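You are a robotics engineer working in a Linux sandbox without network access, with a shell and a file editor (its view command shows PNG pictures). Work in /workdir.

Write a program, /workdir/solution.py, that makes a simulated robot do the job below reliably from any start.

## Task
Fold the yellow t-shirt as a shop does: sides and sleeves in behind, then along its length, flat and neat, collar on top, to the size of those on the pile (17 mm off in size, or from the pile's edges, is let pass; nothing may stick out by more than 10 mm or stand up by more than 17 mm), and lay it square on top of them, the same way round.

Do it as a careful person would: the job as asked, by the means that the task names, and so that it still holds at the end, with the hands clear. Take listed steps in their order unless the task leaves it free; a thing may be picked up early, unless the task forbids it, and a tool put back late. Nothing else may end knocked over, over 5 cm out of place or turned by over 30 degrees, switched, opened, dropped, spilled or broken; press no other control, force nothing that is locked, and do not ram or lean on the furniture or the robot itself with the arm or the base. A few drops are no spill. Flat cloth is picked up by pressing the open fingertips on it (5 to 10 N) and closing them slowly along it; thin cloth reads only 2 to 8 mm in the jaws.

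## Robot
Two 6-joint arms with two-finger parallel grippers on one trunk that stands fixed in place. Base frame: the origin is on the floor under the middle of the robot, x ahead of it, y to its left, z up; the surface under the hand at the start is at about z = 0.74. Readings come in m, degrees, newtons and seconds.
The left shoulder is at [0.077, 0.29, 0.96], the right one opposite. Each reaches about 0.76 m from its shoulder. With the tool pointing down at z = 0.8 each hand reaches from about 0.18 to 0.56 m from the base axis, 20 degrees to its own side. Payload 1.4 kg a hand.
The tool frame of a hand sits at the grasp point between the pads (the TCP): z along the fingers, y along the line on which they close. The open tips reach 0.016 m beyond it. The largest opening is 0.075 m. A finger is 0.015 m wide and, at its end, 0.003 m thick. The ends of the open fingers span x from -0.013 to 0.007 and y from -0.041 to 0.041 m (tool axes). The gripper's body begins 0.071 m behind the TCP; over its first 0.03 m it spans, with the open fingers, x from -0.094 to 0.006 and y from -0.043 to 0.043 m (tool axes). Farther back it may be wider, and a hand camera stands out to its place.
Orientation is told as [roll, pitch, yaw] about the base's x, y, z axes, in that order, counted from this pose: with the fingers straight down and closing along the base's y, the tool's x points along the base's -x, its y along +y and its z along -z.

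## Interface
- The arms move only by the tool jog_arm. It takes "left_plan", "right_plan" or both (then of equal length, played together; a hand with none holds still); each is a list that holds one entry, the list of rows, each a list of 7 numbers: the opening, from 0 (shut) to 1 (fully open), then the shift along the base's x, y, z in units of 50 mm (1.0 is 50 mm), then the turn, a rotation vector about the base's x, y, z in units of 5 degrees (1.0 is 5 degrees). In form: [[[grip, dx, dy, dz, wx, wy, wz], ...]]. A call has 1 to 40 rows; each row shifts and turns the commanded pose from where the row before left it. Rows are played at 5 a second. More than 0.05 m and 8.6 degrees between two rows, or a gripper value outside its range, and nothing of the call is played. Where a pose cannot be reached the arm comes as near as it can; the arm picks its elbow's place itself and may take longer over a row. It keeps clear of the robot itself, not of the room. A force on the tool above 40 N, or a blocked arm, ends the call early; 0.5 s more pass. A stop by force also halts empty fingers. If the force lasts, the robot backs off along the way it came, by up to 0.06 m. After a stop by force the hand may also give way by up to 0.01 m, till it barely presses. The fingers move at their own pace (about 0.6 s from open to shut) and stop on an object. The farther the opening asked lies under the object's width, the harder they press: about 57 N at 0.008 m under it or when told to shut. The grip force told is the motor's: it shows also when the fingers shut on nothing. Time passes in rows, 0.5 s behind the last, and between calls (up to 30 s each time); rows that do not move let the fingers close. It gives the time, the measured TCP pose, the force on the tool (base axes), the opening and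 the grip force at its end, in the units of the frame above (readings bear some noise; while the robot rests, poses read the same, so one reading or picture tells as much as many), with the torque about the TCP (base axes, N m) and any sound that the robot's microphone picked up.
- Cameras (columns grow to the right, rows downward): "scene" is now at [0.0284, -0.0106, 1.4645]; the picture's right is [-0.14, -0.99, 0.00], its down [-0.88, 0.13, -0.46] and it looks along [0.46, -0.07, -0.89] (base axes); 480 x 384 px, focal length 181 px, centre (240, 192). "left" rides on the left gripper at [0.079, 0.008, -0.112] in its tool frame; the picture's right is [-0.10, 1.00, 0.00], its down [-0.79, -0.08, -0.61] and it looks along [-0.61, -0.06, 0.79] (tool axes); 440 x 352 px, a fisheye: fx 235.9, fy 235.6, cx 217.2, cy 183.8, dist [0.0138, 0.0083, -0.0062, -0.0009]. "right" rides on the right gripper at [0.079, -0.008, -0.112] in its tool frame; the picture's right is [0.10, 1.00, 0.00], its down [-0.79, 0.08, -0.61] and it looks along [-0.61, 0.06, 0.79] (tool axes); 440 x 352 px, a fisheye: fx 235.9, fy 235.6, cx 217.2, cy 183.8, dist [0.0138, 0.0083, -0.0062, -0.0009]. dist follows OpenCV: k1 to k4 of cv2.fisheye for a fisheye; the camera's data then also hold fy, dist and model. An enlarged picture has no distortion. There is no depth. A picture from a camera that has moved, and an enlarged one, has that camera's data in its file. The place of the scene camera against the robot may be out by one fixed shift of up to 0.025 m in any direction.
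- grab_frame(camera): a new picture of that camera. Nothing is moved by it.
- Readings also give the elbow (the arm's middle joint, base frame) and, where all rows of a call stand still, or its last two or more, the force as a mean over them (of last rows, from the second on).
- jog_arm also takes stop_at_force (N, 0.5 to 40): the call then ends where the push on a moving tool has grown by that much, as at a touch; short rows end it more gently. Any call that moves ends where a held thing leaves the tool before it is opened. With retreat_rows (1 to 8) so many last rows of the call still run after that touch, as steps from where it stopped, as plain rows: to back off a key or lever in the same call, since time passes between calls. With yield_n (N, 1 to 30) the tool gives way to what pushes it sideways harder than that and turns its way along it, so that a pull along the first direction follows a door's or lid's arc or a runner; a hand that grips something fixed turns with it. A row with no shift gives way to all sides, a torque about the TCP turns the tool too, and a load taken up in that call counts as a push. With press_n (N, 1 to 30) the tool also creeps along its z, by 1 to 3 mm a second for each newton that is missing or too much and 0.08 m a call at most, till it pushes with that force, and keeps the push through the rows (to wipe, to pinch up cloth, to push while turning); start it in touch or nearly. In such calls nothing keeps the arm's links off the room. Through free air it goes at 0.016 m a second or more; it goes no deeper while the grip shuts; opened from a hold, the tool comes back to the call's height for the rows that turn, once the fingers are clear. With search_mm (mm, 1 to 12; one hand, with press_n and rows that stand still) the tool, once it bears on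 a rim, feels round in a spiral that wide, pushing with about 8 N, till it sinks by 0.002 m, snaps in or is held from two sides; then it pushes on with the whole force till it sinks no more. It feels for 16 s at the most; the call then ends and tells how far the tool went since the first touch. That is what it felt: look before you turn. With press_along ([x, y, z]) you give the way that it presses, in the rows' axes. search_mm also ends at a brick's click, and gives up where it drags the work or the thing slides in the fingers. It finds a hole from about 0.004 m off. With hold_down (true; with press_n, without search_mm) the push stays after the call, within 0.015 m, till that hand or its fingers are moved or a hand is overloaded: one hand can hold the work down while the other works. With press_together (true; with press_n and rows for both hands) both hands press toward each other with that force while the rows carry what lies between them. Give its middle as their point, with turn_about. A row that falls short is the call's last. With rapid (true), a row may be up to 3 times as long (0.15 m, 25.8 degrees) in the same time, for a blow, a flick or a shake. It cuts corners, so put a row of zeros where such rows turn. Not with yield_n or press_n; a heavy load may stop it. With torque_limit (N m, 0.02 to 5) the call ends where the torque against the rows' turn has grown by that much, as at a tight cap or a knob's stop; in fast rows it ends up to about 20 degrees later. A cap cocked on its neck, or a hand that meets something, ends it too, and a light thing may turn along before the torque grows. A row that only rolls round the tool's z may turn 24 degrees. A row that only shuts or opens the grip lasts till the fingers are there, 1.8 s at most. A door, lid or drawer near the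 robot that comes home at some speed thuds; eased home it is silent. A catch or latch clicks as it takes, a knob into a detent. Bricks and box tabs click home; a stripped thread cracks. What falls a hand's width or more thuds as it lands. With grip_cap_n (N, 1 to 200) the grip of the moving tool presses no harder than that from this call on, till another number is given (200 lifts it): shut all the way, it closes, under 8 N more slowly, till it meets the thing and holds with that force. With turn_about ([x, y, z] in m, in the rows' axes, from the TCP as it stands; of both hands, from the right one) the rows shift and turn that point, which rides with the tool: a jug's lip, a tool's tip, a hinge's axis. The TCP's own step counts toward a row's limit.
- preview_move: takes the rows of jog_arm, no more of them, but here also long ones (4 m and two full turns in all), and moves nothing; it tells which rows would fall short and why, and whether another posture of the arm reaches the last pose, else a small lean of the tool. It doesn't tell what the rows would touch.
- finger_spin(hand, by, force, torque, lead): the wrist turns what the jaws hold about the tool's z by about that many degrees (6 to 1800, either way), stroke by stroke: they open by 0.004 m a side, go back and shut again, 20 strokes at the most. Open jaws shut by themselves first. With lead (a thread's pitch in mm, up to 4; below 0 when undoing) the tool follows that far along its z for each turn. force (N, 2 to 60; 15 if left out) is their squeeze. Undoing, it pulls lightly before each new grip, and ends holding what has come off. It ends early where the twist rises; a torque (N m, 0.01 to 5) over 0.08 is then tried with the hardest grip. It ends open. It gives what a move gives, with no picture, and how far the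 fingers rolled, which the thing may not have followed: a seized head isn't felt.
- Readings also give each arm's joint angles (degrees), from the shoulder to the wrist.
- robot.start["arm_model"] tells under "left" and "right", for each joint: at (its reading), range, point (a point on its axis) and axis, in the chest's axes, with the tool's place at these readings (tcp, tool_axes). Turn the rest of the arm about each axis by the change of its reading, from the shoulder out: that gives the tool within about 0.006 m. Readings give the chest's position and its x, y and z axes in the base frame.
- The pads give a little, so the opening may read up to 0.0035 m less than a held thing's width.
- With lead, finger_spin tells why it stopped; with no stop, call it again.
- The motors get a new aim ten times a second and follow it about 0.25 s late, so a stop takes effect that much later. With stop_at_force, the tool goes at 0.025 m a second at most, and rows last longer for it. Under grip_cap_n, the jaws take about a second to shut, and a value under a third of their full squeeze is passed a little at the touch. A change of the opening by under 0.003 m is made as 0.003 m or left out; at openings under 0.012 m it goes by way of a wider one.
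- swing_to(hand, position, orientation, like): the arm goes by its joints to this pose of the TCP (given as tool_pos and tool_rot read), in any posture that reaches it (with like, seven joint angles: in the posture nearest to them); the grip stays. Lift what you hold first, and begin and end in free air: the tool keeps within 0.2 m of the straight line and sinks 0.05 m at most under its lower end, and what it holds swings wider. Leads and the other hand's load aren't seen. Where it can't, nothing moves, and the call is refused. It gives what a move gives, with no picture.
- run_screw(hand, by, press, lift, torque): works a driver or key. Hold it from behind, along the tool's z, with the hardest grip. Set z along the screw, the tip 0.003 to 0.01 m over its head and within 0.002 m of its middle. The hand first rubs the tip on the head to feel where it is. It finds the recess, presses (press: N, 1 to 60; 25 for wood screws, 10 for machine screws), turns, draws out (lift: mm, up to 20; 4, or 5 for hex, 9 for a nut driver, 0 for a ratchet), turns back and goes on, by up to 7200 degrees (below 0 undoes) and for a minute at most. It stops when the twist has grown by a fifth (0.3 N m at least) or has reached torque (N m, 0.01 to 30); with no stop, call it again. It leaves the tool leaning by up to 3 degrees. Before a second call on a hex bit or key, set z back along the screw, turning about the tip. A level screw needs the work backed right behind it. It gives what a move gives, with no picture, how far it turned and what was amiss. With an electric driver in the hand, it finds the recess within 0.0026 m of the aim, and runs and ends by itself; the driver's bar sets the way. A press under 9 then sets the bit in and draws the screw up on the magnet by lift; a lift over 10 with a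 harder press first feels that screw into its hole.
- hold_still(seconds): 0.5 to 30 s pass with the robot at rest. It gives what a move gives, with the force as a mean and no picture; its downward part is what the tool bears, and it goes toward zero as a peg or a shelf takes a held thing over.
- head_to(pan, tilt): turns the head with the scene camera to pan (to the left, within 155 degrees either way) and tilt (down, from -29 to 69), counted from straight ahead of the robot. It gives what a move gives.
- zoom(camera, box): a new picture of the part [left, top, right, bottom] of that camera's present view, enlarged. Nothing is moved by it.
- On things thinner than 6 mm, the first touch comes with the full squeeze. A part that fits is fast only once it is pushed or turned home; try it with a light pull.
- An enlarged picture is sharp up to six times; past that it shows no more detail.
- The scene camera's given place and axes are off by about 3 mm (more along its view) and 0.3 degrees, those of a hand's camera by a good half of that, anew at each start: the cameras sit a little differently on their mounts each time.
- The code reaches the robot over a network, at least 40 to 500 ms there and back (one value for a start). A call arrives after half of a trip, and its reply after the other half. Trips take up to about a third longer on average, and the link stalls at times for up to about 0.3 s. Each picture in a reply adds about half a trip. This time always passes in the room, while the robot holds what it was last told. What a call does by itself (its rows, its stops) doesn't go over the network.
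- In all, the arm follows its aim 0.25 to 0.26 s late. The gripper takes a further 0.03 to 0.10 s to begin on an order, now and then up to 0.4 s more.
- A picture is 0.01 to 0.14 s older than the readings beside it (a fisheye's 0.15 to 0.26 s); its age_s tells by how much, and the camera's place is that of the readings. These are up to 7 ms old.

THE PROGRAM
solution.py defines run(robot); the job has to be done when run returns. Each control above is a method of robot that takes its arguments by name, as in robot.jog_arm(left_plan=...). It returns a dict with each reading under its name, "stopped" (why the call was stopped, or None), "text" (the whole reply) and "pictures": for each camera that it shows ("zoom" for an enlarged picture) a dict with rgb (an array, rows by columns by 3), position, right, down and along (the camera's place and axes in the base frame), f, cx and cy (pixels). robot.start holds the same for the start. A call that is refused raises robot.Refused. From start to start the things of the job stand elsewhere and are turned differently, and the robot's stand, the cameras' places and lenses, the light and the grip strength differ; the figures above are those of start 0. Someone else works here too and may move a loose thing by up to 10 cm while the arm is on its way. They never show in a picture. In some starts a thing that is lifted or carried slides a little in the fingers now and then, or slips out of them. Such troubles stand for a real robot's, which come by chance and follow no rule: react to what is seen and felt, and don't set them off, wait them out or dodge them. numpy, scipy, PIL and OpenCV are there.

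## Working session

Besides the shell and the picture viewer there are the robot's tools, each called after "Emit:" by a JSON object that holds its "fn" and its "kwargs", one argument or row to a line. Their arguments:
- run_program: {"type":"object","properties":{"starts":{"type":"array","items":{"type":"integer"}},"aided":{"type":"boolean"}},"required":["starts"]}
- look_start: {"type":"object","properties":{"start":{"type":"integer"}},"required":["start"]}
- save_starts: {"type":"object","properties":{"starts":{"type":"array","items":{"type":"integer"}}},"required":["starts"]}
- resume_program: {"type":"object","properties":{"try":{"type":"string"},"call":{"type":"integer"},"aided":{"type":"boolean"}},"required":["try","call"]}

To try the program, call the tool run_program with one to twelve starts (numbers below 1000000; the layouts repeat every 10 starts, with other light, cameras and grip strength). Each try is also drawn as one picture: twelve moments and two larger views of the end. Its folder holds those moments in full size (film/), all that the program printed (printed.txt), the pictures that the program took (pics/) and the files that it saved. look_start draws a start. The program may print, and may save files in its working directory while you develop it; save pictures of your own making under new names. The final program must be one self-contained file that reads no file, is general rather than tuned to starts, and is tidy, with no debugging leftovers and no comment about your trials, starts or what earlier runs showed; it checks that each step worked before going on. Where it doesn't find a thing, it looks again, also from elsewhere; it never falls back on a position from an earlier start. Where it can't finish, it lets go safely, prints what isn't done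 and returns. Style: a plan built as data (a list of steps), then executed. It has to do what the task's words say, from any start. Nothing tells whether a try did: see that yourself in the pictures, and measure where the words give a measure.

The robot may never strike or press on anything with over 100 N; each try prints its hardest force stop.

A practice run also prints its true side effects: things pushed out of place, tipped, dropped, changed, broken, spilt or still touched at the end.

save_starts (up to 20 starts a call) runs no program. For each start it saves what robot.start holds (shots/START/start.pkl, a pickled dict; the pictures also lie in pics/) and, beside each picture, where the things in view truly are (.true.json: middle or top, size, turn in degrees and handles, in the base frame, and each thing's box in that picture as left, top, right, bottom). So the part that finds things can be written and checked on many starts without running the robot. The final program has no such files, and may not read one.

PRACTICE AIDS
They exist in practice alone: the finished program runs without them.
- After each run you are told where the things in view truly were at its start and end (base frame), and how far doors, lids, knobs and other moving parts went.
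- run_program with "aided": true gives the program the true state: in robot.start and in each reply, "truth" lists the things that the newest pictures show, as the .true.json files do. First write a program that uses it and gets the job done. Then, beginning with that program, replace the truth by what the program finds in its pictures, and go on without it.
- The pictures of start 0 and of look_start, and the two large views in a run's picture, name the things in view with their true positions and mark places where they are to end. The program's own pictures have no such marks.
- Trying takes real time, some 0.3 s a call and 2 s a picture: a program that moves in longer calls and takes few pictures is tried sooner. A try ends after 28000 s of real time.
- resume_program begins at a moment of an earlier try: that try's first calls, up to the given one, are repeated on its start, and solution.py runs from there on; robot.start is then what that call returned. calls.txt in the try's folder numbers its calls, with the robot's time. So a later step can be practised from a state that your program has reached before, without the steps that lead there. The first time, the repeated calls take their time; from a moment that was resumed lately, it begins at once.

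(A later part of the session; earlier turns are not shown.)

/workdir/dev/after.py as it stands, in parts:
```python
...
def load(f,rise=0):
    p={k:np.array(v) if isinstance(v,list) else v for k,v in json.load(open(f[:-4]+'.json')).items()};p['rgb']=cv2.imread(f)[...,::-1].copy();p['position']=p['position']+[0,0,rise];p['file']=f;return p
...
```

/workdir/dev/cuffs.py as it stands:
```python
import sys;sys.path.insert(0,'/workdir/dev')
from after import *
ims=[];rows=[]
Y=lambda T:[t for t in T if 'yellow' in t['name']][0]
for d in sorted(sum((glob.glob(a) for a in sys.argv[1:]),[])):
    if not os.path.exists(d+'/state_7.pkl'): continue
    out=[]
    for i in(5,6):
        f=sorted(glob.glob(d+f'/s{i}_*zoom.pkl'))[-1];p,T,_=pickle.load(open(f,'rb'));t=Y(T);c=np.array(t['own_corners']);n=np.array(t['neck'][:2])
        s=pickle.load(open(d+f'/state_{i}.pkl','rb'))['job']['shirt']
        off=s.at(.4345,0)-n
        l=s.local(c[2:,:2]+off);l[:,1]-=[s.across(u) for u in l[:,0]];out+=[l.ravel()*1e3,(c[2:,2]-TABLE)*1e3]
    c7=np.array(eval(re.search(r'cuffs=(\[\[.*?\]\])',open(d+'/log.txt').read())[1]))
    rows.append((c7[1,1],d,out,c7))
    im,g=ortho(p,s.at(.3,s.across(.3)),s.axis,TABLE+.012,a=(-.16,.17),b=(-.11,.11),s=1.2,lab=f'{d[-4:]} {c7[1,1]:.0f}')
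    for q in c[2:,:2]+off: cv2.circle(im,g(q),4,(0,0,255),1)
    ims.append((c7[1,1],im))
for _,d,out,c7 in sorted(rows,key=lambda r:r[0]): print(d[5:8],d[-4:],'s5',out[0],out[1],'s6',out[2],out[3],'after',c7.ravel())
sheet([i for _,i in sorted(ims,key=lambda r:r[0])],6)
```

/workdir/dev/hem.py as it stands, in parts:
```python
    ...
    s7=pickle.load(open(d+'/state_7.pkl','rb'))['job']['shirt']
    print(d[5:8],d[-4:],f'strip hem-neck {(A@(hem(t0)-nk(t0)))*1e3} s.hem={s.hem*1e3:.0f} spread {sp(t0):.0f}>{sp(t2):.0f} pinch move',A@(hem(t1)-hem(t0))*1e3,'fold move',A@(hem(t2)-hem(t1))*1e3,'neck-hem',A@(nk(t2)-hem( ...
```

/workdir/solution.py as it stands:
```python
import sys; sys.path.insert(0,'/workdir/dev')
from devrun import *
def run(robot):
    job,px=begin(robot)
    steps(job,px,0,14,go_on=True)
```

View /workdir/dev/m.png

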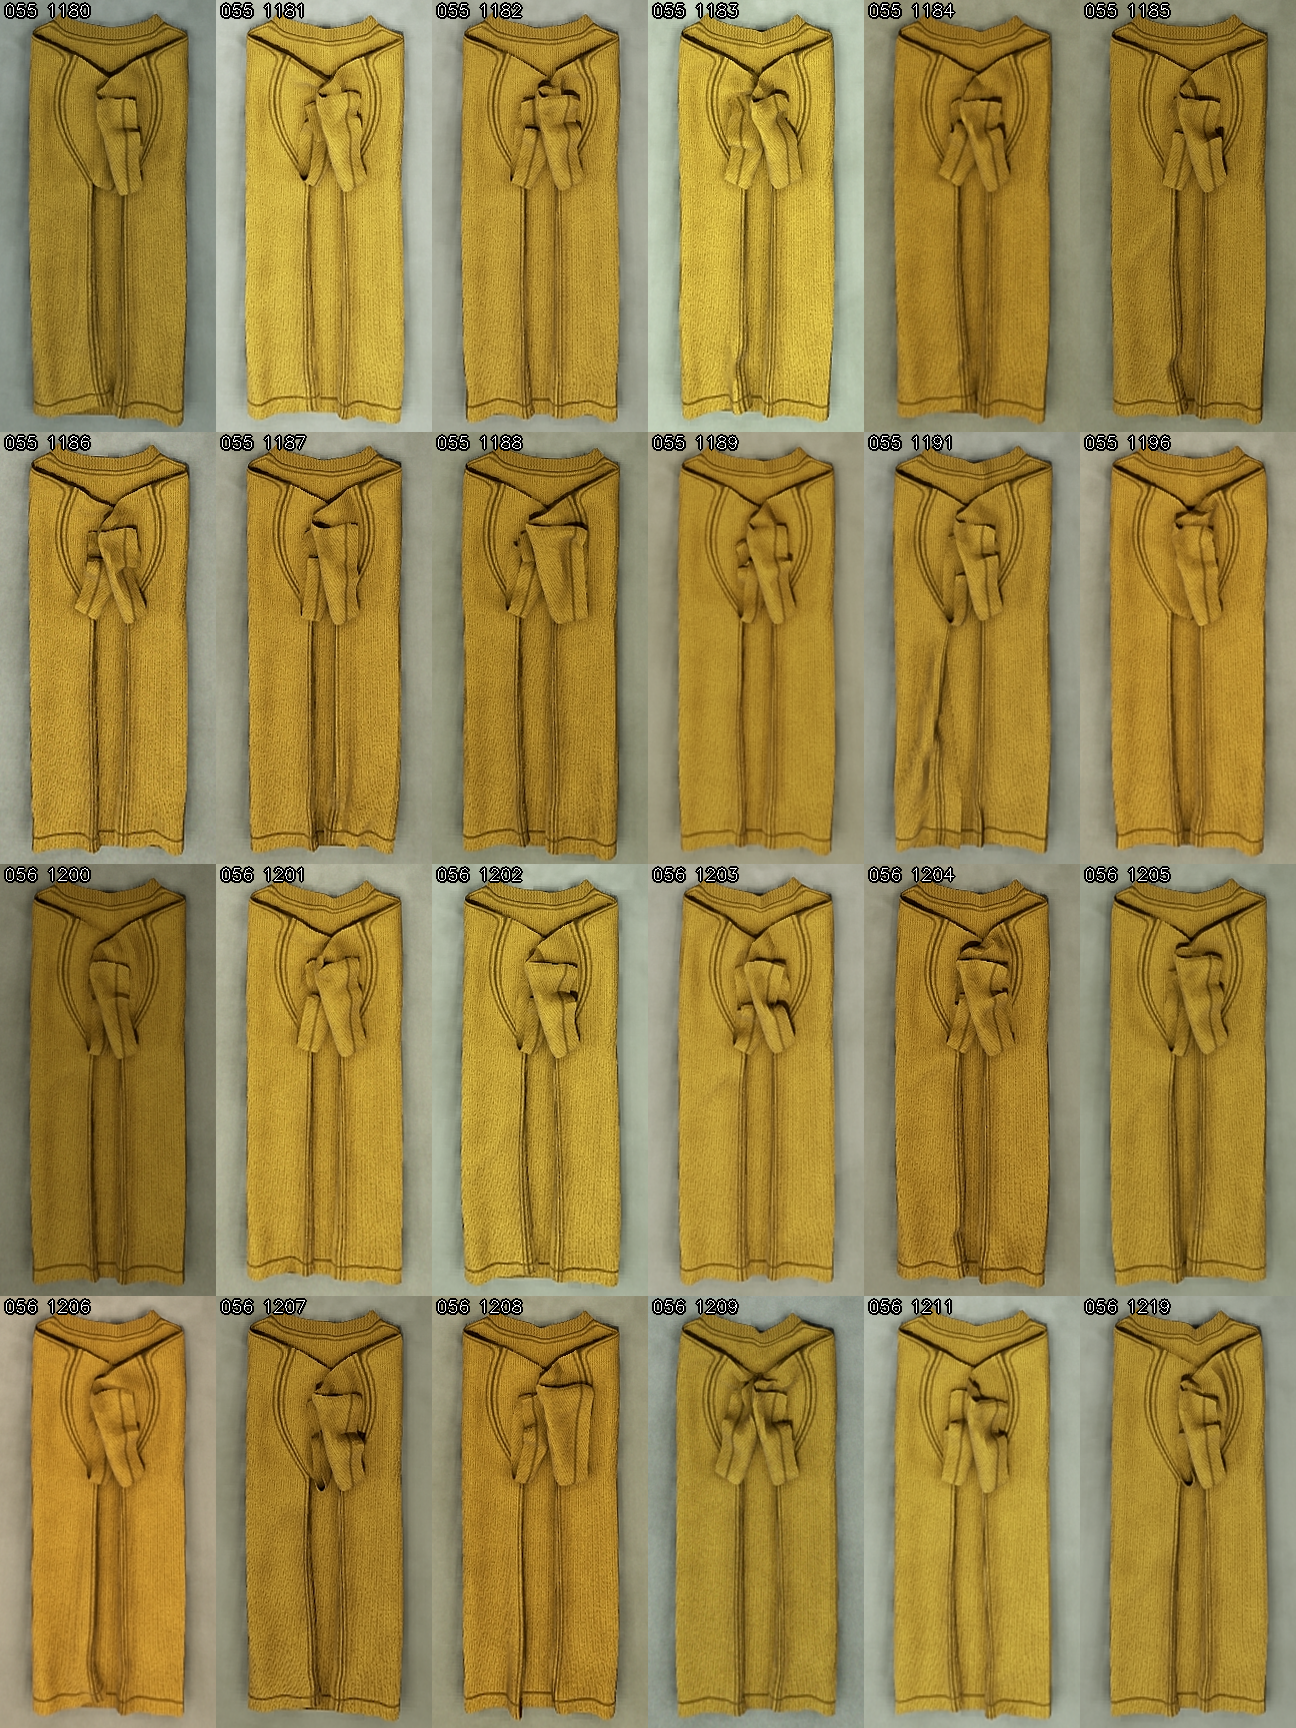

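```bash
cd /workdir; ls runs/048_start1160 | head -50; grep -h -i "variant\|SLEEVE" runs/048*/log.txt runs/048*/printed.txt | head -30; python dev/cuffs.py 'runs/048*'; cat runs/048_start1160/solution.py 2>/dev/null
```

```text
calls.txt
core_used.py
film
film.png
log.txt
pics
printed.txt
s0_004_zoom.pkl
s0_004_zoom.png
s0_006_zoom.pkl
s0_006_zoom.png
s0_008_zoom.pkl
s0_008_zoom.png
s1_016_zoom.pkl
s1_016_zoom.png
s1h_010_zoom.pkl
s1h_010_zoom.png
s1h_011_left.pkl
s1h_011_left.png
s1h_012_right.pkl
s1h_012_right.png
s3_022_zoom.pkl
s3_022_zoom.png
s3_027_zoom.pkl
s3_027_zoom.png
s3h_018_zoom.pkl
s3h_018_zoom.png
s3h_019_right.pkl
s3h_019_right.png
s3h_020_left.pkl
s3h_020_left.png
s4_035_zoom.pkl
s4_035_zoom.png
s4h_029_zoom.pkl
s4h_029_zoom.png
s4h_030_left.pkl
s4h_030_left.png
s4h_031_right.pkl
s4h_031_right.png
s5_041_zoom.pkl
s5_041_zoom.png
s5_046_zoom.pkl
s5_046_zoom.png
s5h_037_zoom.pkl
s5h_037_zoom.png
s5h_038_right.pkl
s5h_038_right.png
s5h_039_left.pkl
s5h_039_left.png
s6_054_zoom.pkl
048 1160 s5 [330. -55. 345.  56.] [16. 25.] s6 [333. -58. 345.  56.] [16. 24.] after [ 13.  57.  30. -31.]
048 1161 s5 [338. -18. 368. -21.] [15. 27.] s6 [342. -20. 370. -20.] [15. 30.] after [22. 25. 26. 16.]
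048 1167 s5 [356. -19. 374. -37.] [13. 21.] s6 [356. -19. 373. -37.] [13. 21.] after [39. 12. 58. 22.]
048 1164 s5 [340. -48. 367. -27.] [13. 31.] s6 [342. -49. 368. -28.] [14. 31.] after [20. 46. 22. 25.]
048 1171 s5 [340. -32. 361.  -8.] [17. 33.] s6 [347. -35. 367.  -9.] [17. 33.] after [ 4. 33. -4. 28.]
048 1169 s5 [340. -14. 360.  -1.] [16. 20.] s6 [343. -16. 362.   0.] [16. 21.] after [ 1. 30. -4. 42.]
048 1163 s5 [330. -20. 360.  -9.] [12. 33.] s6 [333. -21. 361.  -8.] [12. 34.] after [12. 30.  6. 48.]
048 1165 s5 [343. -26. 370. -67.] [16. 15.] s6 [343. -30. 372. -70.] [17. 16.] after [ 11.   1. -16.  64.]
import sys; sys.path.insert(0,'/workdir/dev')
from devrun import *
def run(robot):
    job,px=begin(robot);n=number()
    core.SLEEVE_GRIP=[(.335,.215),(.345,.2)][n%2]
    PLAN[1].settings["goal"]=(.495,.07,90);PLAN[1].settings["via"]=(.48,.12)
    steps(job,px,0,8,go_on=True)
```

View /workdir/dev/m.png

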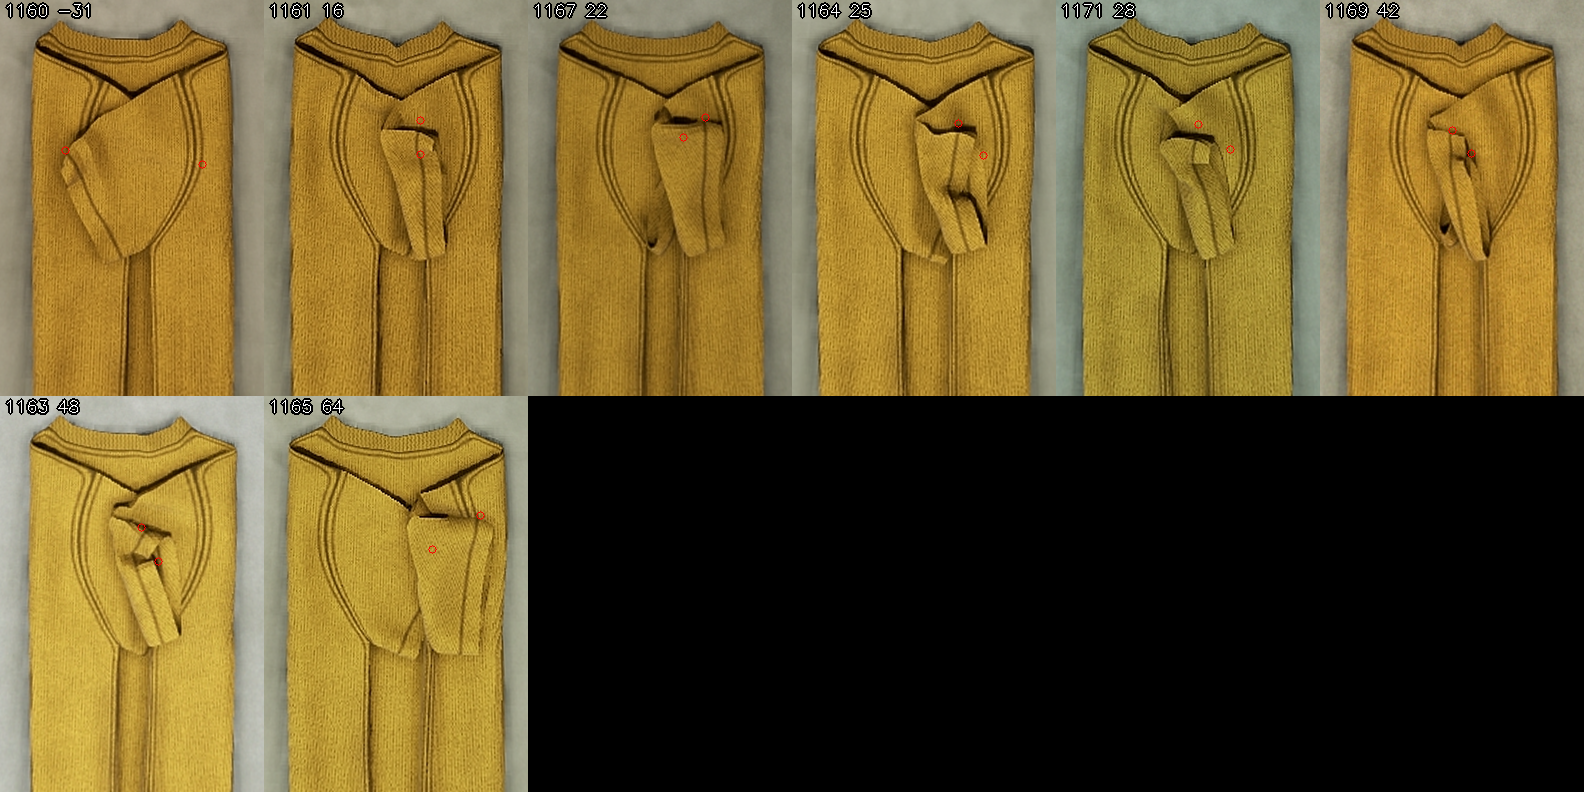

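```bash
cd /workdir; for d in runs/055* runs/056*; do echo -n "${d:5:3} ${d: -4} "; grep "TRUTH 12" $d/log.txt | sed 's/TRUTH 12 //; s/neck-hem //' | cut -c1-260; done; python dev/cuffs.py 'runs/055*' 'runs/056*'; python - <<'E'
import pickle,glob
f=sorted(glob.glob('/workdir/runs/056_start1200/s0_*zoom.pkl'))[-1];p,T,_=pickle.load(open(f,'rb'))
for t in T: print(t)
E
```

```text
055 1180 hemspread=30 lateral=8 along=10 sides=[202. 165. 194. 188.] top=0.825 green=[378. -61.] h=10 blue=[19, 9] yellow=[-3, 2] box=[[-101, 84], [-104, -81], [90, -96], [100, 92]] hem=[[98, 21], [90, -8]] neck=[102, -4] top=0.825
055 1181 hemspread=39 lateral=7 along=2 sides=[204. 164. 193. 193.] top=0.823 green=[380. -72.] h=7 blue=[15, 9] yellow=[-7, 4] box=[[-112, 77], [-103, -86], [89, -94], [91, 100]] hem=[[93, 31], [94, -8]] neck=[95, 4] top=0.823
055 1182 hemspread=38 lateral=-2 along=6 sides=[193. 164. 200. 188.] top=0.824 green=[365. -63.] h=11 blue=[15, 10] yellow=[-16, 3] box=[[-117, 77], [-110, -87], [90, -86], [74, 102]] hem=[[84, 24], [83, -14]] neck=[90, 7] top=0.824
055 1183 hemspread=33 lateral=13 along=16 sides=[198. 161. 203. 163.] top=0.823 green=[377. -72.] h=11 blue=[22, 11] yellow=[3, 0] box=[[-96, 77], [-97, -84], [106, -83], [102, 80]] hem=[[94, 21], [94, -12]] neck=[110, -8] top=0.823
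055 1184 hemspread=23 lateral=-4 along=13 sides=[195. 166. 203. 189.] top=0.821 green=[387. -60.] h=11 blue=[16, 10] yellow=[-8, 4] box=[[-109, 85], [-110, -80], [93, -89], [86, 100]] hem=[[85, 12], [79, -10]] neck=[96, 2] top=0.821
055 1185 hemspread=30 lateral=-2 along=12 sides=[197. 164. 204. 186.] top=0.821 green=[372. -61.] h=10 blue=[21, 10] yellow=[0, 2] box=[[-103, 79], [-100, -85], [104, -85], [93, 100]] hem=[[96, 18], [92, -12]] neck=[106, 4] top=0.821
055 1186 hemspread=41 lateral=4 along=-0 sides=[197. 170. 205. 176.] top=0.824 green=[371. -72.] h=13 blue=[20, 8] yellow=[-1, -2] box=[[-97, 79], [-96, -91], [109, -88], [100, 88]] hem=[[101, 21], [104, -20]] neck=[103, -3] top=0.824
055 1187 hemspread=30 lateral=9 along=8 sides=[195. 164. 199. 188.] top=0.826 green=[367. -63.] h=10 blue=[19, 10] yellow=[-8, 5] box=[[-108, 81], [-106, -83], [92, -92], [87, 95]] hem=[[83, 17], [92, -11]] neck=[98, -3] top=0.826
055 1188 hemspread=40 lateral=-15 along=17 sides=[201. 175. 201. 170.] top=0.822 green=[352. -68.] h=7 blue=[23, 8] yellow=[-2, 3] box=[[-107, 79], [-89, -96], [110, -72], [93, 97]] hem=[[91, 23], [87, -17]] neck=[108, 16] top=0.822
055 1189 hemspread=39 lateral=-2 along=8 sides=[193. 163. 201. 188.] top=0.824 green=[370. -68.] h=8 blue=[21, 10] yellow=[-2, -2] box=[[-102, 77], [-102, -86], [99, -91], [89, 98]] hem=[[97, 14], [97, -26]] neck=[106, -4] top=0.824
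055 1191 hemspread=43 lateral=-5 along=5 sides=[196. 170. 182. 191.] top=0.822 green=[382. -65.] h=10 blue=[14, 10] yellow=[-13, 3] box=[[-112, 79], [-99, -91], [83, -94], [83, 97]] hem=[[85, 19], [89, -24]] neck=[91, 3] top=0.822
055 1196 hemspread=36 lateral=10 along=-9 sides=[203. 174. 200. 173.] top=0.827 green=[375. -50.] h=13 blue=[13, 8] yellow=[-10, 3] box=[[-106, 85], [-95, -89], [104, -75], [97, 98]] hem=[[98, 30], [98, -6]] neck=[89, 2] top=0.827
056 1200 hemspread=35 lateral=-6 along=16 sides=[202. 163. 205. 177.] top=0.823 green=[369. -58.] h=8 blue=[22, 9] yellow=[-2, 1] box=[[-107, 76], [-99, -87], [106, -87], [95, 90]] hem=[[92, 17], [92, -18]] neck=[108, 6] top=0.823
056 1201 hemspread=48 lateral=-10 along=13 sides=[196. 164. 204. 185.] top=0.822 green=[387. -54.] h=5 blue=[19, 7] yellow=[-3, 3] box=[[-107, 79], [-101, -86], [103, -82], [88, 102]] hem=[[92, 23], [89, -25]] neck=[104, 8] top=0.822
056 1202 hemspread=42 lateral=-5 along=21 sides=[196. 165. 207. 184.] top=0.823 green=[369. -60.] h=9 blue=[19, 10] yellow=[-7, 1] box=[[-108, 76], [-103, -89], [104, -84], [87, 99]] hem=[[82, 24], [80, -19]] neck=[102, 6] top=0.823
056 1203 hemspread=42 lateral=13 along=15 sides=[201. 162. 210. 183.] top=0.822 green=[373. -58.] h=8 blue=[24, 9] yellow=[7, 1] box=[[-95, 81], [-97, -81], [112, -93], [107, 90]] hem=[[94, 23], [100, -18]] neck=[114, -8] top=0.822
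056 1204 hemspread=38 lateral=-1 along=22 sides=[204. 166. 210. 172.] top=0.823 green=[380. -60.] h=10 blue=[24, 10] yellow=[3, 6] box=[[-98, 83], [-97, -82], [113, -77], [105, 95]] hem=[[92, 20], [92, -17]] neck=[114, 3] top=0.823
056 1205 hemspread=32 lateral=10 along=34 sides=[204. 165. 211. 190.] top=0.821 green=[384. -52.] h=10 blue=[13, 10] yellow=[-20, 3] box=[[-125, 80], [-121, -85], [91, -84], [77, 105]] hem=[[53, 13], [65, -17]] neck=[95, 2] top=0.821
056 1206 hemspread=38 lateral=9 along=20 sides=[204. 163. 203. 174.] top=0.822 green=[374. -53.] h=13 blue=[19, 8] yellow=[-5, 2] box=[[-106, 77], [-100, -86], [104, -90], [97, 84]] hem=[[86, 27], [84, -11]] neck=[104, -2] top=0.822
056 1207 hemspread=35 lateral=-3 along=18 sides=[195. 168. 206. 189.] top=0.824 green=[375. -55.] h=9 blue=[17, 9] yellow=[-11, 3] box=[[-112, 81], [-108, -86], [98, -86], [82, 102]] hem=[[83, 22], [77, -12]] neck=[98, 6] top=0.824
056 1208 hemspread=41 lateral=8 along=38 sides=[208. 164. 203. 192.] top=0.824 green=[375. -56.] h=9 blue=[14, 9] yellow=[-17, 4] box=[[-119, 78], [-114, -86], [89, -94], [87, 98]] hem=[[61, 27], [64, -14]] neck=[100, 0] top=0.824
056 1209 hemspread=47 lateral=-6 along=20 sides=[195. 177. 208. 187.] top=0.82 green=[373. -70.] h=7 blue=[23, 8] yellow=[3, -2] box=[[-93, 92], [-101, -84], [107, -91], [101, 96]] hem=[[92, 14], [92, -33]] neck=[112, -4] top=0.82
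056 1211 hemspread=40 lateral=-3 along=17 sides=[196. 174. 196. 187.] top=0.824 green=[382. -50.] h=5 blue=[21, 6] yellow=[-2, 5] box=[[-103, 84], [-101, -90], [95, -90], [93, 97]] hem=[[83, 21], [91, -18]] neck=[103, 8] top=0.824
056 1219 hemspread=45 lateral=-10 along=31 sides=[200. 169. 205. 184.] top=0.823 green=[384. -71.] h=8 blue=[14, 10] yellow=[-11, -4] box=[[-111, 78], [-105, -90], [100, -84], [88, 100]] hem=[[72, 9], [73, -35]] neck=[103, -2] top=0.823
055 1196 s5 [346.   3. 366. -15.] [15. 23.] s6 [346.   1. 367. -18.] [16. 24.] after [22. 13. -8.  9.]
056 1209 s5 [364.  19. 362. -21.] [14. 21.] s6 [369.  17. 370. -25.] [14. 21.] after [ 19. -51.  32.  13.]
055 1180 s5 [340.  -3. 364. -18.] [16. 26.] s6 [341.  -5. 366. -19.] [16. 27.] after [23. 14.  6. 15.]
055 1188 s5 [358.  15. 369. -39.] [15. 24.] s6 [358.  13. 368. -42.] [16. 23.] after [ 20. -19.   1.  32.]
056 1219 s5 [349.   4. 361. -20.] [16. 31.] s6 [352.   3. 365. -19.] [15. 32.] after [39. -3. 52. 38.]
056 1200 s5 [359.  12. 363. -10.] [10. 27.] s6 [362.  10. 364. -12.] [10. 28.] after [20. 12. -5. 39.]
056 1203 s5 [355.  18. 361. -17.] [13. 31.] s6 [358.  16. 366. -19.] [14. 31.] after [ 6. -6. 32. 41.]
055 1189 s5 [348.  17. 368. -18.] [20. 24.] s6 [349.  13. 369. -22.] [20. 24.] after [28.  5. 12. 47.]
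055 1191 s5 [354.  15. 370. -13.] [17. 26.] s6 [357.  12. 372. -15.] [16. 27.] after [44. -4.  7. 49.]
055 1186 s5 [358.  18. 366. -18.] [13. 25.] s6 [356.  17. 366. -20.] [13. 25.] after [-11. -10.   8.  50.]
055 1184 s5 [358.  18. 364. -17.] [14. 32.] s6 [361.  17. 366. -20.] [15. 32.] after [-8. -9. 24. 51.]
055 1183 s5 [359.  25. 367. -19.] [10. 23.] s6 [362.  24. 371. -20.] [10. 23.] after [-26. -12.  32.  54.]
056 1204 s5 [355.  11. 364. -24.] [17. 29.] s6 [355.   9. 365. -26.] [18. 29.] after [ 0.  0. 24. 56.]
056 1207 s5 [352.  12. 361. -29.] [14. 22.] s6 [354.  10. 362. -31.] [13. 22.] after [-5. -9. -1. 60.]
056 1208 s5 [356.  12. 372. -46.] [17. 15.] s6 [363.  10. 377. -47.] [18. 15.] after [22. -6. 20. 60.]
056 1205 s5 [348.   9. 371. -23.] [18. 23.] s6 [350.   8. 374. -23.] [18. 23.] after [ 8.  1. 30. 61.]
055 1187 s5 [363.  11. 370. -23.] [15. 23.] s6 [366.   8. 372. -26.] [15. 23.] after [ 1.  4. -4. 62.]
055 1185 s5 [364.   8. 363. -23.] [16. 28.] s6 [363.   7. 363. -24.] [16. 28.] after [ 1. -6. 13. 65.]
055 1182 s5 [359.  12. 367. -30.] [18. 23.] s6 [361.  10. 368. -32.] [18. 23.] after [-14. -16.  -8.  66.]
055 1181 s5 [353.  13. 371. -24.] [18. 20.] s6 [353.  10. 371. -28.] [18. 21.] after [  4. -23.   0.  68.]
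056 1201 s5 [363.  12. 370. -23.] [16. 24.] s6 [366.  13. 373. -25.] [17. 24.] after [37. 27. -4. 69.]
056 1211 s5 [363.  15. 358. -22.] [13. 22.] s6 [367.  11. 362. -27.] [14. 21.] after [ 23. -20.   7.  78.]
056 1206 s5 [359.   7. 368. -14.] [11. 25.] s6 [361.   8. 369. -14.] [12. 25.] after [ 40.  32. -16.  79.]
056 1202 s5 [356.  12. 363. -24.] [16. 25.] s6 [356.   8. 361. -30.] [17. 25.] after [ -1. -17. -10.  88.]
{'name': 'yellow t-shirt', 'centre': [0.549, -0.022, 0.742], 'corners': [[0.316, 0.142, 0.742], [0.32, -0.191, 0.742], [0.667, -0.273, 0.743], [0.661, 0.232, 0.743]], 'top_z': 0.748, 'own_corners': [[0.32, -0.191, 0.742], [0.316, 0.142, 0.742], [0.661, 0.232, 0.743], [0.667, -0.273, 0.743]], 'lies_open': 1.0, 'neck': [0.752, -0.019, 0.742]}
{'name': 'folded green t-shirt', 'centre': [0.484, -0.418, 0.78], 'size': [0.189, 0.229, 0.021], 'yaw': -74.0, 'tilt': 0, 'foot_top_z': [0.77, 0.791]}
{'name': 'folded blue t-shirt', 'centre': [0.493, -0.406, 0.759], 'size': [0.189, 0.229, 0.021], 'yaw': -76.0, 'tilt': 0, 'foot_top_z': [0.747, 0.771]}
{'name': 'linen board', 'centre': [0.488, -0.412, 0.744], 'size': [0.22, 0.26, 0.009], 'yaw': -75.0, 'tilt': 0, 'foot_top_z': [0.74, 0.749]}
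```

```bash
cd /workdir; for d in runs/048*; do echo "== ${d: -4}"; awk '/^## 3/,/^== state 3/' $d/log.txt | grep -E "pinch.* l p|PRINT|FAULT" | cut -c1-150; echo ..; awk '/^## 5/,/^== state 5/' $d/log.txt | grep -E "pinch.* l p|PRINT|FAULT" | cut -c1-150 | head -8; done; echo; for d in runs/055* runs/056*; do awk '/^## 3/,/^== state 5/' $d/log.txt | grep -E "pinch.* l p" | sed 's/.*op=//' | tr '\n' ' '; echo; done
```

```text
== 1160
   21 pinch      t=34 w=134 l p=[283 181 742] o=[-89   0   0] err=[-4.1  3.8  0.3] F=[-4.5  0.5  9. ] op=3.2 gf=56
..
   40 pinch      t=69 w=334 l p=[572 166 742] o=[-89   0   0] err=[10.5 -2.1  0.1] F=[-1.3  1.1  7.6] op=2.4 gf=37
== 1161
   21 pinch      t=37 w=143 l p=[291 178 742] o=[-88   0   0] err=[-8.1  1.7 -0.3] F=[-4.  -0.5  9.3] op=3.2 gf=53
..
   40 pinch      t=73 w=324 l p=[560 159 742] o=[-90   0   0] err=[13.5 -2.3  4.3] F=[ 7.5 -2.3  5.7] op=0.0 gf=36
   41 pinch      t=74 w=339 l p=[583 159 767] o=[-90   0   0] err=[-1.   0.6 -3. ] F=[-10.7   2.7   0.6] op=58.1 gf=0
   42 pinch      t=78 w=399 l p=[556 159 742] o=[-90   0   0] err=[14.  -2.7  4.6] F=[ 7.9 -1.3  6.5] op=3.5 gf=34
== 1162
   29 pinch      t=45 w=199 l p=[276 170 742] o=[-89   0   0] err=[-3.4 -0.1  2. ] F=[-4.1  1.7 11. ] op=2.3 gf=57
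..
   48 pinch      t=76 w=360 l p=[559 151 742] o=[-90   0   0] err=[11.6 -3.1  4.6] F=[-2.8  1.6  7.3] op=0.0 gf=24
   49 pinch      t=78 w=377 l p=[582 151 767] o=[-90   0   0] err=[-1.8 -1.5 -7.4] F=[ 2.4 -1.9 -2.6] op=58.0 gf=0
   50 pinch      t=82 w=421 l p=[555 151 742] o=[-90   0   0] err=[12.8 -4.   4.4] F=[0.3 1.2 8.4] op=0.0 gf=6
   52 pinch      t=84 w=451 l p=[582 151 767] o=[-90   0   0] err=[-0.4 -1.  -1.5] F=[ 1.8 -0.7 -1. ] op=65.5 gf=0
   53 pinch      t=88 w=507 l p=[551 151 742] o=[-90   0   0] err=[13.2 -3.1  4.6] F=[2.  0.6 8. ] op=0.0 gf=44
   54 pinch      t=89 w=525 l p=[582 151 767] o=[-90   0   0] err=[ 0.6 -0.5 -1.5] F=[12.5 -4.6 -2.2] op=73.7 gf=0
PRINT While trying to fold the far side in: the left hand caught no cloth.
   65 pinch      t=105 w=614 l p=[591 139 742] o=[-94   0   0] err=[ 9.4 -3.6  3.1] F=[ 5.2 -0.8  5.4] op=0.0 gf=42
== 1163
   21 pinch      t=31 w=129 l p=[285 177 742] o=[-87   0   0] err=[-7.9  3.6 -0.6] F=[-4.6 -0.1  9.7] op=3.2 gf=58
..
   41 pinch      t=64 w=318 l p=[569 182 742] o=[-89   0   0] err=[10.3 -0.1  2.1] F=[ 7.7 -2.3  4.5] op=1.5 gf=58
== 1164
   21 pinch      t=34 w=130 l p=[273 167 742] o=[-87   0   0] err=[-6.9  3.1 -1.2] F=[-3.8  0.6  7.5] op=2.7 gf=58
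..
   40 pinch      t=69 w=310 l p=[572 178 742] o=[-90   0   0] err=[ 6.8 -2.5 -0.3] F=[ 4.1 -0.3  6.1] op=0.0 gf=24
   41 pinch      t=71 w=327 l p=[595 178 767] o=[-90   0   0] err=[ -3.6  -2.4 -11.6] F=[ 0.5 -1.1 -3.2] op=58.1 gf=0
   42 pinch      t=75 w=370 l p=[568 178 742] o=[-90   0   0] err=[ 6.6 -2.3 -0.4] F=[-5.8  2.7  7.3] op=0.0 gf=1
   44 pinch      t=78 w=405 l p=[595 178 767] o=[-90   0   0] err=[ 1.6 -2.1 -0.5] F=[ 7.3 -2.4 -1.3] op=66.0 gf=0
   45 pinch      t=82 w=460 l p=[564 178 742] o=[-90   0   0] err=[ 8.2 -2.4 -0.6] F=[0.5 0.2 7.2] op=1.7 gf=58
== 1165
   37 pinch      t=64 w=249 l p=[314 187 742] o=[-95   0   0] err=[-8.9  1.3  3.9] F=[-5.3 -0.2 13. ] op=3.5 gf=38
..
   56 pinch      t=103 w=473 l p=[560 175 742] o=[-90   0   0] err=[12.9 -2.8  6.5] F=[ 5.  -0.5  6.5] op=0.0 gf=19
   57 pinch      t=105 w=496 l p=[583 175 767] o=[-90   0   0] err=[-0.9 -1.3 -9.1] F=[-0.1  0.6 -1.5] op=57.7 gf=0
   58 pinch      t=109 w=556 l p=[556 175 742] o=[-90   0   0] err=[14.8 -4.2  6.1] F=[ 6.  -0.3  6.8] op=0.0 gf=5
   60 pinch      t=111 w=587 l p=[583 175 767] o=[-90   0   0] err=[ 2.4 -4.   1. ] F=[ 4.8 -2.7  0.9] op=65.5 gf=0
   61 pinch      t=115 w=633 l p=[552 175 742] o=[-90   0   0] err=[11.1 -3.3  6. ] F=[2.9 1.6 7.6] op=2.3 gf=5
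== 1166
   21 pinch      t=30 w=147 l p=[273 170 742] o=[-86   0   0] err=[-5.7  2.9  1. ] F=[-5.   0.9  9. ] op=3.0 gf=54
..
   40 pinch      t=62 w=322 l p=[563 151 742] o=[-90   0   0] err=[ 9.9 -4.1  1. ] F=[0.3 0.7 5.9] op=0.0 gf=37
   41 pinch      t=64 w=337 l p=[586 151 767] o=[-90   0   0] err=[-2.8 -2.9 -7.1] F=[ 4.3 -1.9 -1. ] op=58.5 gf=0
   42 pinch      t=68 w=374 l p=[559 151 742] o=[-90   0   0] err=[10.8 -4.2  0.9] F=[ 2.6 -0.1  6.8] op=0.0 gf=12
   43 pinch      t=69 w=389 l p=[586 151 767] o=[-90   0   0] err=[-3.7 -2.5 -6.8] F=[-4.5  1.9 -1.1] op=66.6 gf=0
   44 pinch      t=73 w=437 l p=[555 151 742] o=[-90   0   0] err=[10.2 -4.8  0.7] F=[0.9 0.4 8.3] op=0.0 gf=42
   45 pinch      t=74 w=459 l p=[586 151 767] o=[-90   0   0] err=[ 0.8 -2.3  0.1] F=[ 8.7 -2.7 -0.7] op=74.0 gf=0
PRINT While trying to fold the far side in: the left hand caught no cloth.
   56 pinch      t=90 w=560 l p=[601 137 742] o=[-95   0   0] err=[ 5.5 -3.4 -0.4] F=[ 7.8 -2.3  4. ] op=0.0 gf=41
== 1167
   21 pinch      t=34 w=134 l p=[293 182 742] o=[-87   0   0] err=[-6.9  2.1  1.5] F=[-4.7  0.5  8.6] op=3.1 gf=50
..
   40 pinch      t=70 w=321 l p=[556 188 742] o=[-90   0   0] err=[11.7 -3.6  2.6] F=[ 5.3 -0.6  7.7] op=0.0 gf=42
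   41 pinch      t=72 w=341 l p=[579 188 767] o=[-90   0   0] err=[-0.5 -3.5 -4.2] F=[ 1.7 -0.9 -1.9] op=58.4 gf=0
   42 pinch      t=76 w=410 l p=[552 188 742] o=[-90   0   0] err=[11.1 -4.2  2.8] F=[-5.1  1.9  5.8] op=1.3 gf=28
== 1168
   29 pinch      t=47 w=209 l p=[273 170 742] o=[-90   0   0] err=[-3.5  2.5  1.6] F=[-3.8 -0.2  9.1] op=3.0 gf=46
..
   48 pinch      t=80 w=380 l p=[562 143 742] o=[-90   0   0] err=[12.7 -3.3  3.8] F=[-2.3  0.5  7.3] op=0.0 gf=0
   50 pinch      t=82 w=404 l p=[585 143 767] o=[-90   0   0] err=[ 1.1 -3.5 -2.3] F=[ 9.5 -3.9 -1.3] op=57.6 gf=0
   51 pinch      t=86 w=448 l p=[558 143 742] o=[-90   0   0] err=[14.6 -4.8  3.7] F=[ 3.2 -0.9  8.5] op=0.0 gf=0
   53 pinch      t=89 w=486 l p=[585 143 767] o=[-90   0   0] err=[-2.9 -1.4 -8.3] F=[ 2.5 -2.2 -1.6] op=65.6 gf=0
   54 pinch      t=92 w=540 l p=[554 143 742] o=[-90   0   0] err=[16.4 -3.9  3.6] F=[0.2 0.7 8.2] op=1.1 gf=0
PRINT While trying to fold the far side in: the cloth slipped from a hand.
   69 pinch      t=117 w=716 l p=[571 116 742] o=[-97   0   0] err=[12.9 -4.6  4.1] F=[-0.6  0.   5.9] op=0.0 gf=38
   70 pinch      t=118 w=729 l p=[594 114 767] o=[-97   0   0] err=[-1.6 -1.1 -6.7] F=[12.9 -5.7 -2.4] op=57.8 gf=0
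== 1169
   21 pinch      t=32 w=142 l p=[290 183 742] o=[-88   0   0] err=[-10.    1.1  -1.9] F=[-5.  -0.3  6.8] op=2.9 gf=53
..
   40 pinch      t=65 w=326 l p=[564 165 742] o=[-90   0   0] err=[ 7.5 -0.9  1.8] F=[ 8.8 -2.8  5.1] op=3.1 gf=53
== 1171
   21 pinch      t=36 w=160 l p=[291 192 742] o=[-90   0   0] err=[-7.8  2.2 -1.6] F=[-5.2 -0.2  6.7] op=2.9 gf=53
..
   40 pinch      t=72 w=346 l p=[560 175 742] o=[-89   0   0] err=[ 9.6 -2.1  1.1] F=[ 9.8 -3.5  4.9] op=2.0 gf=47
== 1178
   29 pinch      t=52 w=227 l p=[285 180 742] o=[-92   0   0] err=[-0.1  2.2  4.1] F=[-3.6  0.  11.5] op=2.9 gf=55
..
   48 pinch      t=87 w=392 l p=[547 149 742] o=[-90   0   0] err=[13.8 -2.6  3.6] F=[-3.   1.   6.3] op=0.0 gf=28
   49 pinch      t=88 w=410 l p=[570 149 767] o=[-90   0   0] err=[-2.  -1.7 -8.4] F=[-7.1  1.8 -1.6] op=58.2 gf=0
   50 pinch      t=92 w=463 l p=[543 149 742] o=[-90   0   0] err=[14.3 -3.2  3.9] F=[0.9 0.1 7.5] op=0.0 gf=0
   52 pinch      t=95 w=513 l p=[570 149 767] o=[-90   0   0] err=[ 0.1 -0.9 -3.1] F=[-8.9  2.1 -1.3] op=65.7 gf=0
   53 pinch      t=99 w=578 l p=[539 149 742] o=[-90   0   0] err=[14.8 -4.   3.5] F=[-3.1  2.7  8.7] op=0.0 gf=42
   54 pinch      t=101 w=607 l p=[570 149 767] o=[-90   0   0] err=[ 1.4 -2.3 -2.4] F=[ 2.2 -2.  -0.7] op=74.5 gf=0
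PRINT While trying to fold the far side in: the left hand caught no cloth.
   65 pinch      t=119 w=687 l p=[586 136 742] o=[-95   0   0] err=[ 7.5 -2.1 -0.2] F=[-1.4  1.9  4.2] op=0.0 gf=29

2.6 gf=57 3.3 gf=51 
3.2 gf=39 3.2 gf=53 
3.0 gf=57 3.4 gf=25 
3.4 gf=50 2.9 gf=58 
3.0 gf=58 3.1 gf=53 
3.2 gf=39 3.2 gf=52 
3.6 gf=19 2.8 gf=54 
3.2 gf=55 4.3 gf=11 
3.3 gf=55 2.0 gf=15 
3.3 gf=51 3.7 gf=15 
2.9 gf=53 3.2 gf=53 
3.0 gf=34 3.0 gf=54 
3.0 gf=57 3.0 gf=58 
3.1 gf=53 3.4 gf=18 
3.1 gf=34 3.4 gf=21 
2.9 gf=57 2.9 gf=58 
3.0 gf=58 3.0 gf=40 
2.9 gf=52 2.9 gf=53 
3.1 gf=54 3.4 gf=23 
2.9 gf=55 2.9 gf=55 
3.0 gf=55 0.0 gf=23 58.2 gf=0 2.7 gf=39 
3.2 gf=53 3.4 gf=32 
3.0 gf=53 3.0 gf=52 
3.0 gf=53 3.0 gf=53 
```

```bash
cd /workdir; cat dev/parts/b_arm.py dev/parts/e_body.py
```

```text
# ---------------------------------------------------------------------------------------------
# The arms

UPPER_ARM = 0.264
FOREARM = np.array([0.245, 0.0, 0.06])
WRIST = 0.074
TIP_TO_WRIST = np.array([0.044, 0.0, 0.1824])
TIP_TO_TCP = np.array([0.0, 0.0, 0.016])
EASY_STRETCH = 0.506                                    # shoulder to wrist, elbow still bent
EASY_WRIST = np.radians(-7)
EASY_TWIST = np.radians(112)
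JOINT_STIFFNESS = np.array([80, 80, 80, 10, 10, 10.0])  # N m per radian
JOINT_FRICTION = np.radians([0.2, 0.85, 0.55, 0.55, 0.55, 0.45])
FULL_GAP = 0.075


class Pose(NamedTuple):
    """The point between the fingertips, the hand's attitude, the jaw gap and the downward push.

    At yaw 0 the jaws close along y and the hand camera is on the robot's side. Pitch leans the
    wrist towards the camera, about the closing line; roll leans it along that line.
    """
    x: float
    y: float
    z: float
    yaw: float = 0.0
    pitch: float = 0.0
    roll: float = 0.0
    gap: float = 0.0
    push: float = 0.0

    @property
    def xy(self):
        return np.array(self[:2])

    @property
    def attitude(self):
        yaw, pitch, roll = np.radians(self[3:6])
        return turn("z", yaw) @ turn("x", roll) @ turn("y", -pitch)

    def but(self, **changes):
        return self._replace(**changes)

    def moved(self, shift=(0, 0), up=0.0):
        return self._replace(x=self.x + shift[0], y=self.y + shift[1], z=self.z + up)

    def towards(self, other, part):
        return Pose(*(np.array(self) * (1 - part) + np.array(other) * part))


def between(start, end, count):
    """Poses at even steps from just after start to end."""
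    return [start.towards(end, (k + 1) / count) for k in range(count)]


def arc(start, end, height, count, skew=0.0):
    """Poses along half an ellipse from just after start to end; skew lowers its first half and raises its second."""
    return [start.towards(end, (1 - np.cos(a)) / 2).moved(up=height * np.sin(a) * (1 - skew * np.cos(a)))
            for a in np.linspace(0, np.pi, count + 1)[1:]]


class Arm:
    """Kinematics of one arm, and the pose that it was last told to take."""

    def __init__(self, name, readings):
        self.name, self.sign = name, HANDS[name]
        self.shoulder = np.array([0.06, 0.3 * self.sign, 0.96])
        self.origin = np.zeros(2)           # the robot's origin as the scene camera sees it
        self.joint_error = np.zeros(6)      # true joint angles less their readings
        self.leftover = np.zeros(6)         # the tip's shift and turn that these two do not explain
        self.restart(readings)

    @property
    def offset(self):
        return np.r_[self.origin, 0] + self.leftover[:3]

    def forward(self, q):
        """Tip, attitude and Jacobian (shift, then turn) at the joint angles q."""
        a = turn("z", q[0])
        b = a @ turn("y", q[1])
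        c = b @ turn("y", q[2])
        d = c @ turn("y", q[3])
        e = d @ turn("x", q[4])
        attitude = e @ turn("z", q[5])
        points = self.shoulder + np.cumsum(
            [np.zeros(3), 0.02 * a[:, 0], UPPER_ARM * b[:, 2], c @ FOREARM, -WRIST * d[:, 2], np.zeros(3)], axis=0)
        hinges = np.array([a[:, 2], a[:, 1], a[:, 1], a[:, 1], d[:, 0], e[:, 2]])
        tip = points[-1] - attitude @ TIP_TO_WRIST
        return tip, attitude, np.vstack([np.cross(hinges, tip - points).T, hinges.T])

    def inverse(self, tip, attitude):
        """Joint angles for a pose, and how far it strains the arm beyond its easy reach."""
        wrist = tip + attitude @ TIP_TO_WRIST - self.shoulder
        swing = np.arctan2(wrist[1], wrist[0])
        m = turn("z", -swing) @ attitude
        pitch = np.arctan2(m[0, 2], m[2, 2])
        out = np.hypot(wrist[0], wrist[1]) - 0.02 + WRIST * np.sin(pitch)
        up = wrist[2] + WRIST * np.cos(pitch)
        stretch, fore = np.hypot(out, up), norm(FOREARM)
        bend = np.arccos(np.clip((stretch ** 2 - UPPER_ARM ** 2 - fore ** 2) / (2 * UPPER_ARM * fore), -1, 1))
        shoulder = np.arctan2(out, up) - np.arctan2(fore * np.sin(bend), UPPER_ARM + fore * np.cos(bend))
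        elbow = bend - np.arctan2(FOREARM[0], FOREARM[2])
        q = [swing, shoulder, elbow, pitch - shoulder - elbow, -np.arcsin(m[1, 2]), np.arctan2(m[1, 0], m[1, 1])]
        return np.array(q), max(stretch - EASY_STRETCH, 0.1 * (q[3] - EASY_WRIST))

    def reach(self, tip, attitude):
        """Joint angles for a pose; the fingers lean outwards and twist as far as it takes to reach it."""
        swing = turn("z", np.arctan2(*(tip - self.shoulder)[1::-1]))

        def leaning(lean):
            return self.inverse(tip, swing @ turn("y", -lean) @ swing.T @ attitude)

        def strain(lean):
            return leaning(lean)[1]

        for _ in range(6):
            lean = next((lean for lean in np.arange(0, 1.4, 0.05) if strain(lean) <= 0), None)
            if lean is None:
                break
            q, _ = leaning(lean and brentq(strain, lean - 0.05, lean, xtol=1e-4))
            excess = q[5] - np.clip(q[5], -EASY_TWIST, EASY_TWIST)
            if abs(excess) < 0.005:
                return q
            attitude = attitude @ turn("z", -excess)
        raise Trouble(f"the {self.name} hand cannot reach {np.round(tip, 2)}")

    def level(self, pose, limit):
        """A pose pitched on towards a limit until the arm reaches it with no other lean."""
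        for pitch in np.linspace(pose.pitch, limit, 60):
            if self.inverse(np.array(pose[:3]) - self.offset, pose.but(pitch=pitch).attitude)[1] <= 0:
                break
        return pose.but(pitch=pitch)

    def read(self, readings):
        """Tip and attitude as the motors tell them."""
        attitude = Rotation.from_euler("xyz", readings[self.name + "_tool_rot"], degrees=True).as_matrix()
        return np.array(readings[self.name + "_tool_pos"]) - attitude @ TIP_TO_TCP, attitude

    def tip(self, readings):
        """Where the tip truly is, as far as its errors are known."""
        q, _ = self.inverse(*self.read(readings))
        return self.forward(q + self.joint_error)[0] + self.offset

    def restart(self, readings):
        """Take the measured pose as the commanded one, as the robot does after a stop."""
        tip, attitude = self.read(readings)
        self.told = tip + attitude @ TIP_TO_TCP, attitude
        self.q, self.slip = self.inverse(tip, attitude)[0], np.zeros(6)
        yaw, roll, pitch = Rotation.from_matrix(attitude).as_euler("ZXY", degrees=True)
        shut = readings[self.name + "_grasp_force"] > 5
        self.pose = Pose(*self.tip(readings), yaw, -pitch, roll, 0.0 if shut else readings[self.name + "_opening"])

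    def row(self, pose):
        """The jog row to a pose. It aims beyond it by what the soft joints give under friction and push."""
        unturn = Rotation.from_rotvec(-self.leftover[3:]).as_matrix()
        q = self.reach(np.array(pose[:3]) - self.offset, unturn @ pose.attitude) - self.joint_error
        self.slip = np.clip(self.slip + (q - self.q) / np.radians(0.4), -1, 1)
        self.q, self.pose = q, pose
        give = -pose.push * self.forward(q)[2][2] / JOINT_STIFFNESS
        tip, attitude, _ = self.forward(q + JOINT_FRICTION * self.slip + give)
        tcp = tip + attitude @ TIP_TO_TCP
        spin = Rotation.from_matrix(attitude @ self.told[1].T).as_rotvec(degrees=True)
        row = np.r_[np.clip(pose.gap / FULL_GAP, 0, 1), (tcp - self.told[0]) / 0.05, spin / 5]
        self.told = tcp, attitude
        return row


# ---------------------------------------------------------------------------------------------
# The robot

class Body:
    """The robot's moves and looks."""
    VIEWS = (0, 58), (-20, 58), (20, 58), (0, 45)
    TABLE_TOP = (0.12, -0.68), (0.95, 0.62)

    def __init__(self, robot):
        self.robot, self.readings = robot, robot.start
        self.arms = {name: Arm(name, robot.start) for name in HANDS}
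        self.calibration = Calibration(self.arms)
        self.camera_rise = 0.0
        self.view = self.wide = None    # where the head was last turned, and the whole picture from there
        self.astray = False             # whether a move has ended early, so that the commanded poses are in doubt

    def pose(self, hand):
        return self.arms[hand].pose

    def tip(self, hand):
        return self.arms[hand].tip(self.readings)

    def holds(self, hand):
        """Whether there is cloth in a hand's shut jaws."""
        if self.readings[hand + "_grasp_force"] < 8:
            self.readings = self.robot.hold_still(seconds=0.5)
        return self.readings[hand + "_opening"] > 0.0008

    def place(self, x, y):
        """A place given from the robot's origin."""
        return self.calibration.origin + [x, y]

    def rows(self, waypoints):
        """The jog rows that lead the hands through their waypoints together; each leg takes one row or more."""
        paths = {hand: [] for hand in waypoints}
        for leg in zip(*waypoints.values()):
            ends = dict(zip(waypoints, leg))
            starts = {hand: path[-1] if path else self.pose(hand) for hand, path in paths.items()}
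            changes = [np.subtract(ends[hand], starts[hand]) for hand in ends]
            count = 1 + int(max(max(norm(c[:3]) / 0.045, norm(c[3:6]) / 7.5) for c in changes))
            for hand, path in paths.items():
                path += between(starts[hand], ends[hand], count)
        plans = {hand: [] for hand in waypoints}
        for poses in zip(*paths.values()):
            rows = {hand: self.arms[hand].row(pose) for hand, pose in zip(paths, poses)}
            parts = 1 + int(max(max(norm(row[1:4]) / 0.98, norm(row[4:]) / 1.7) for row in rows.values()))
            for hand, row in rows.items():
                plans[hand] += [[float(row[0]), *map(float, row[1:] / parts)]] * parts
        return plans

    def move(self, waypoints):
        try:
            plans = self.rows(waypoints)
            for first in range(0, max(map(len, plans.values())), 40):
                self.readings = self.robot.jog_arm(
                    **{hand + "_plan": [plan[first:first + 40]] for hand, plan in plans.items()})
                if self.readings["stopped"] or "out of reach" in self.readings["text"]:
                    raise Trouble(f"a move ended early ({self.readings['stopped'] or 'out of reach'})")
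        except (Trouble, self.robot.Refused) as trouble:
            self.readings, self.astray = self.robot.hold_still(seconds=0.5), True
            for arm in self.arms.values():
                arm.restart(self.readings)
            raise Trouble(trouble) from None

    def park(self):
        """Take both hands up and out to the sides, where they hide nothing."""
        waypoints = {}
        for hand, sign in HANDS.items():
            now, rest = self.pose(hand), Pose(0.24, 0.53 * sign, 0.92)
            if norm(now.xy - rest.xy) > 0.01:
                raised = now.but(x=max(now.x, self.place(0.28, 0)[0]), z=max(now.z, 0.86), push=0)
                waypoints[hand] = [raised, raised.but(z=max(now.z, 0.88), roll=0), rest]
        if waypoints:
            self.move(waypoints)
        if self.astray:
            for hand, arm in self.arms.items():
                with suppress(self.robot.Refused):
                    self.readings = self.robot.swing_to(
                        hand=hand, position=arm.told[0].tolist(), like=list(self.readings[hand + "_joint angles"]),
                        orientation=Rotation.from_matrix(arm.told[1]).as_euler("xyz", degrees=True).tolist())
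            self.astray = False

    def hover(self, poses, outline, height):
        """Bring the hands to rest over their poses, and see that the thing with this outline is still in place."""
        self.move({hand: [pose.but(z=0.88, push=0), *[pose.but(push=0).moved(up=height)] * 3]
                   for hand, pose in poses.items()})
        _, now = self.close_up(green if outline.colour is green else deep_yellow, outline.level, outline.points)
        if now.area_beyond(outline) > 4e-4:
            raise Trouble("something has been moved")
        if outline.colour is yellow:
            for hand in poses:
                picture = self.robot.grab_frame(camera=hand)["pictures"][hand]
                self.calibration.sight(self.arms[hand], self.readings, picture, outline)

    def scene(self, reply, name):
        picture = reply["pictures"][name]
        return {**picture, "position": np.add(picture["position"], [0, 0, self.camera_rise])}

    def close_up(self, colour, level, points):
        """An enlarged scene picture round some points, and the outline of a colour in it."""
        low, high = points.min(0), points.max(0)
        corners = [[x, y, level] for x in (low[0], high[0]) for y in (low[1], high[1])]
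        pixels = pixels_of(self.wide, np.array(corners))
        box = np.r_[pixels.min(0) - 12, pixels.max(0) + 12].clip(0, [480, 384] * 2)
        picture = self.scene(self.robot.zoom(camera="scene", box=box.tolist()), "zoom")
        return picture, Outline(picture, colour, low - 0.07, high + 0.07, level, 0.001)

    def survey(self, colour, level):
        """A close-up of the largest patch of a colour on the table, with the hands out of the way."""
        self.park()
        for view in self.VIEWS:
            if view != self.view:
                self.robot.head_to(pan=view[0], tilt=view[1])
                self.view = view
            self.wide = self.scene(self.robot.grab_frame(camera="scene"), "scene")
            rough = Outline(self.wide, colour, *self.TABLE_TOP, level, 0.004)
            if rough.area > 0.015:
                return self.close_up(colour, level, rough.points)
        raise Trouble(f"nothing {colour.__name__.replace('_', ' ')} is to be seen on the table")
```

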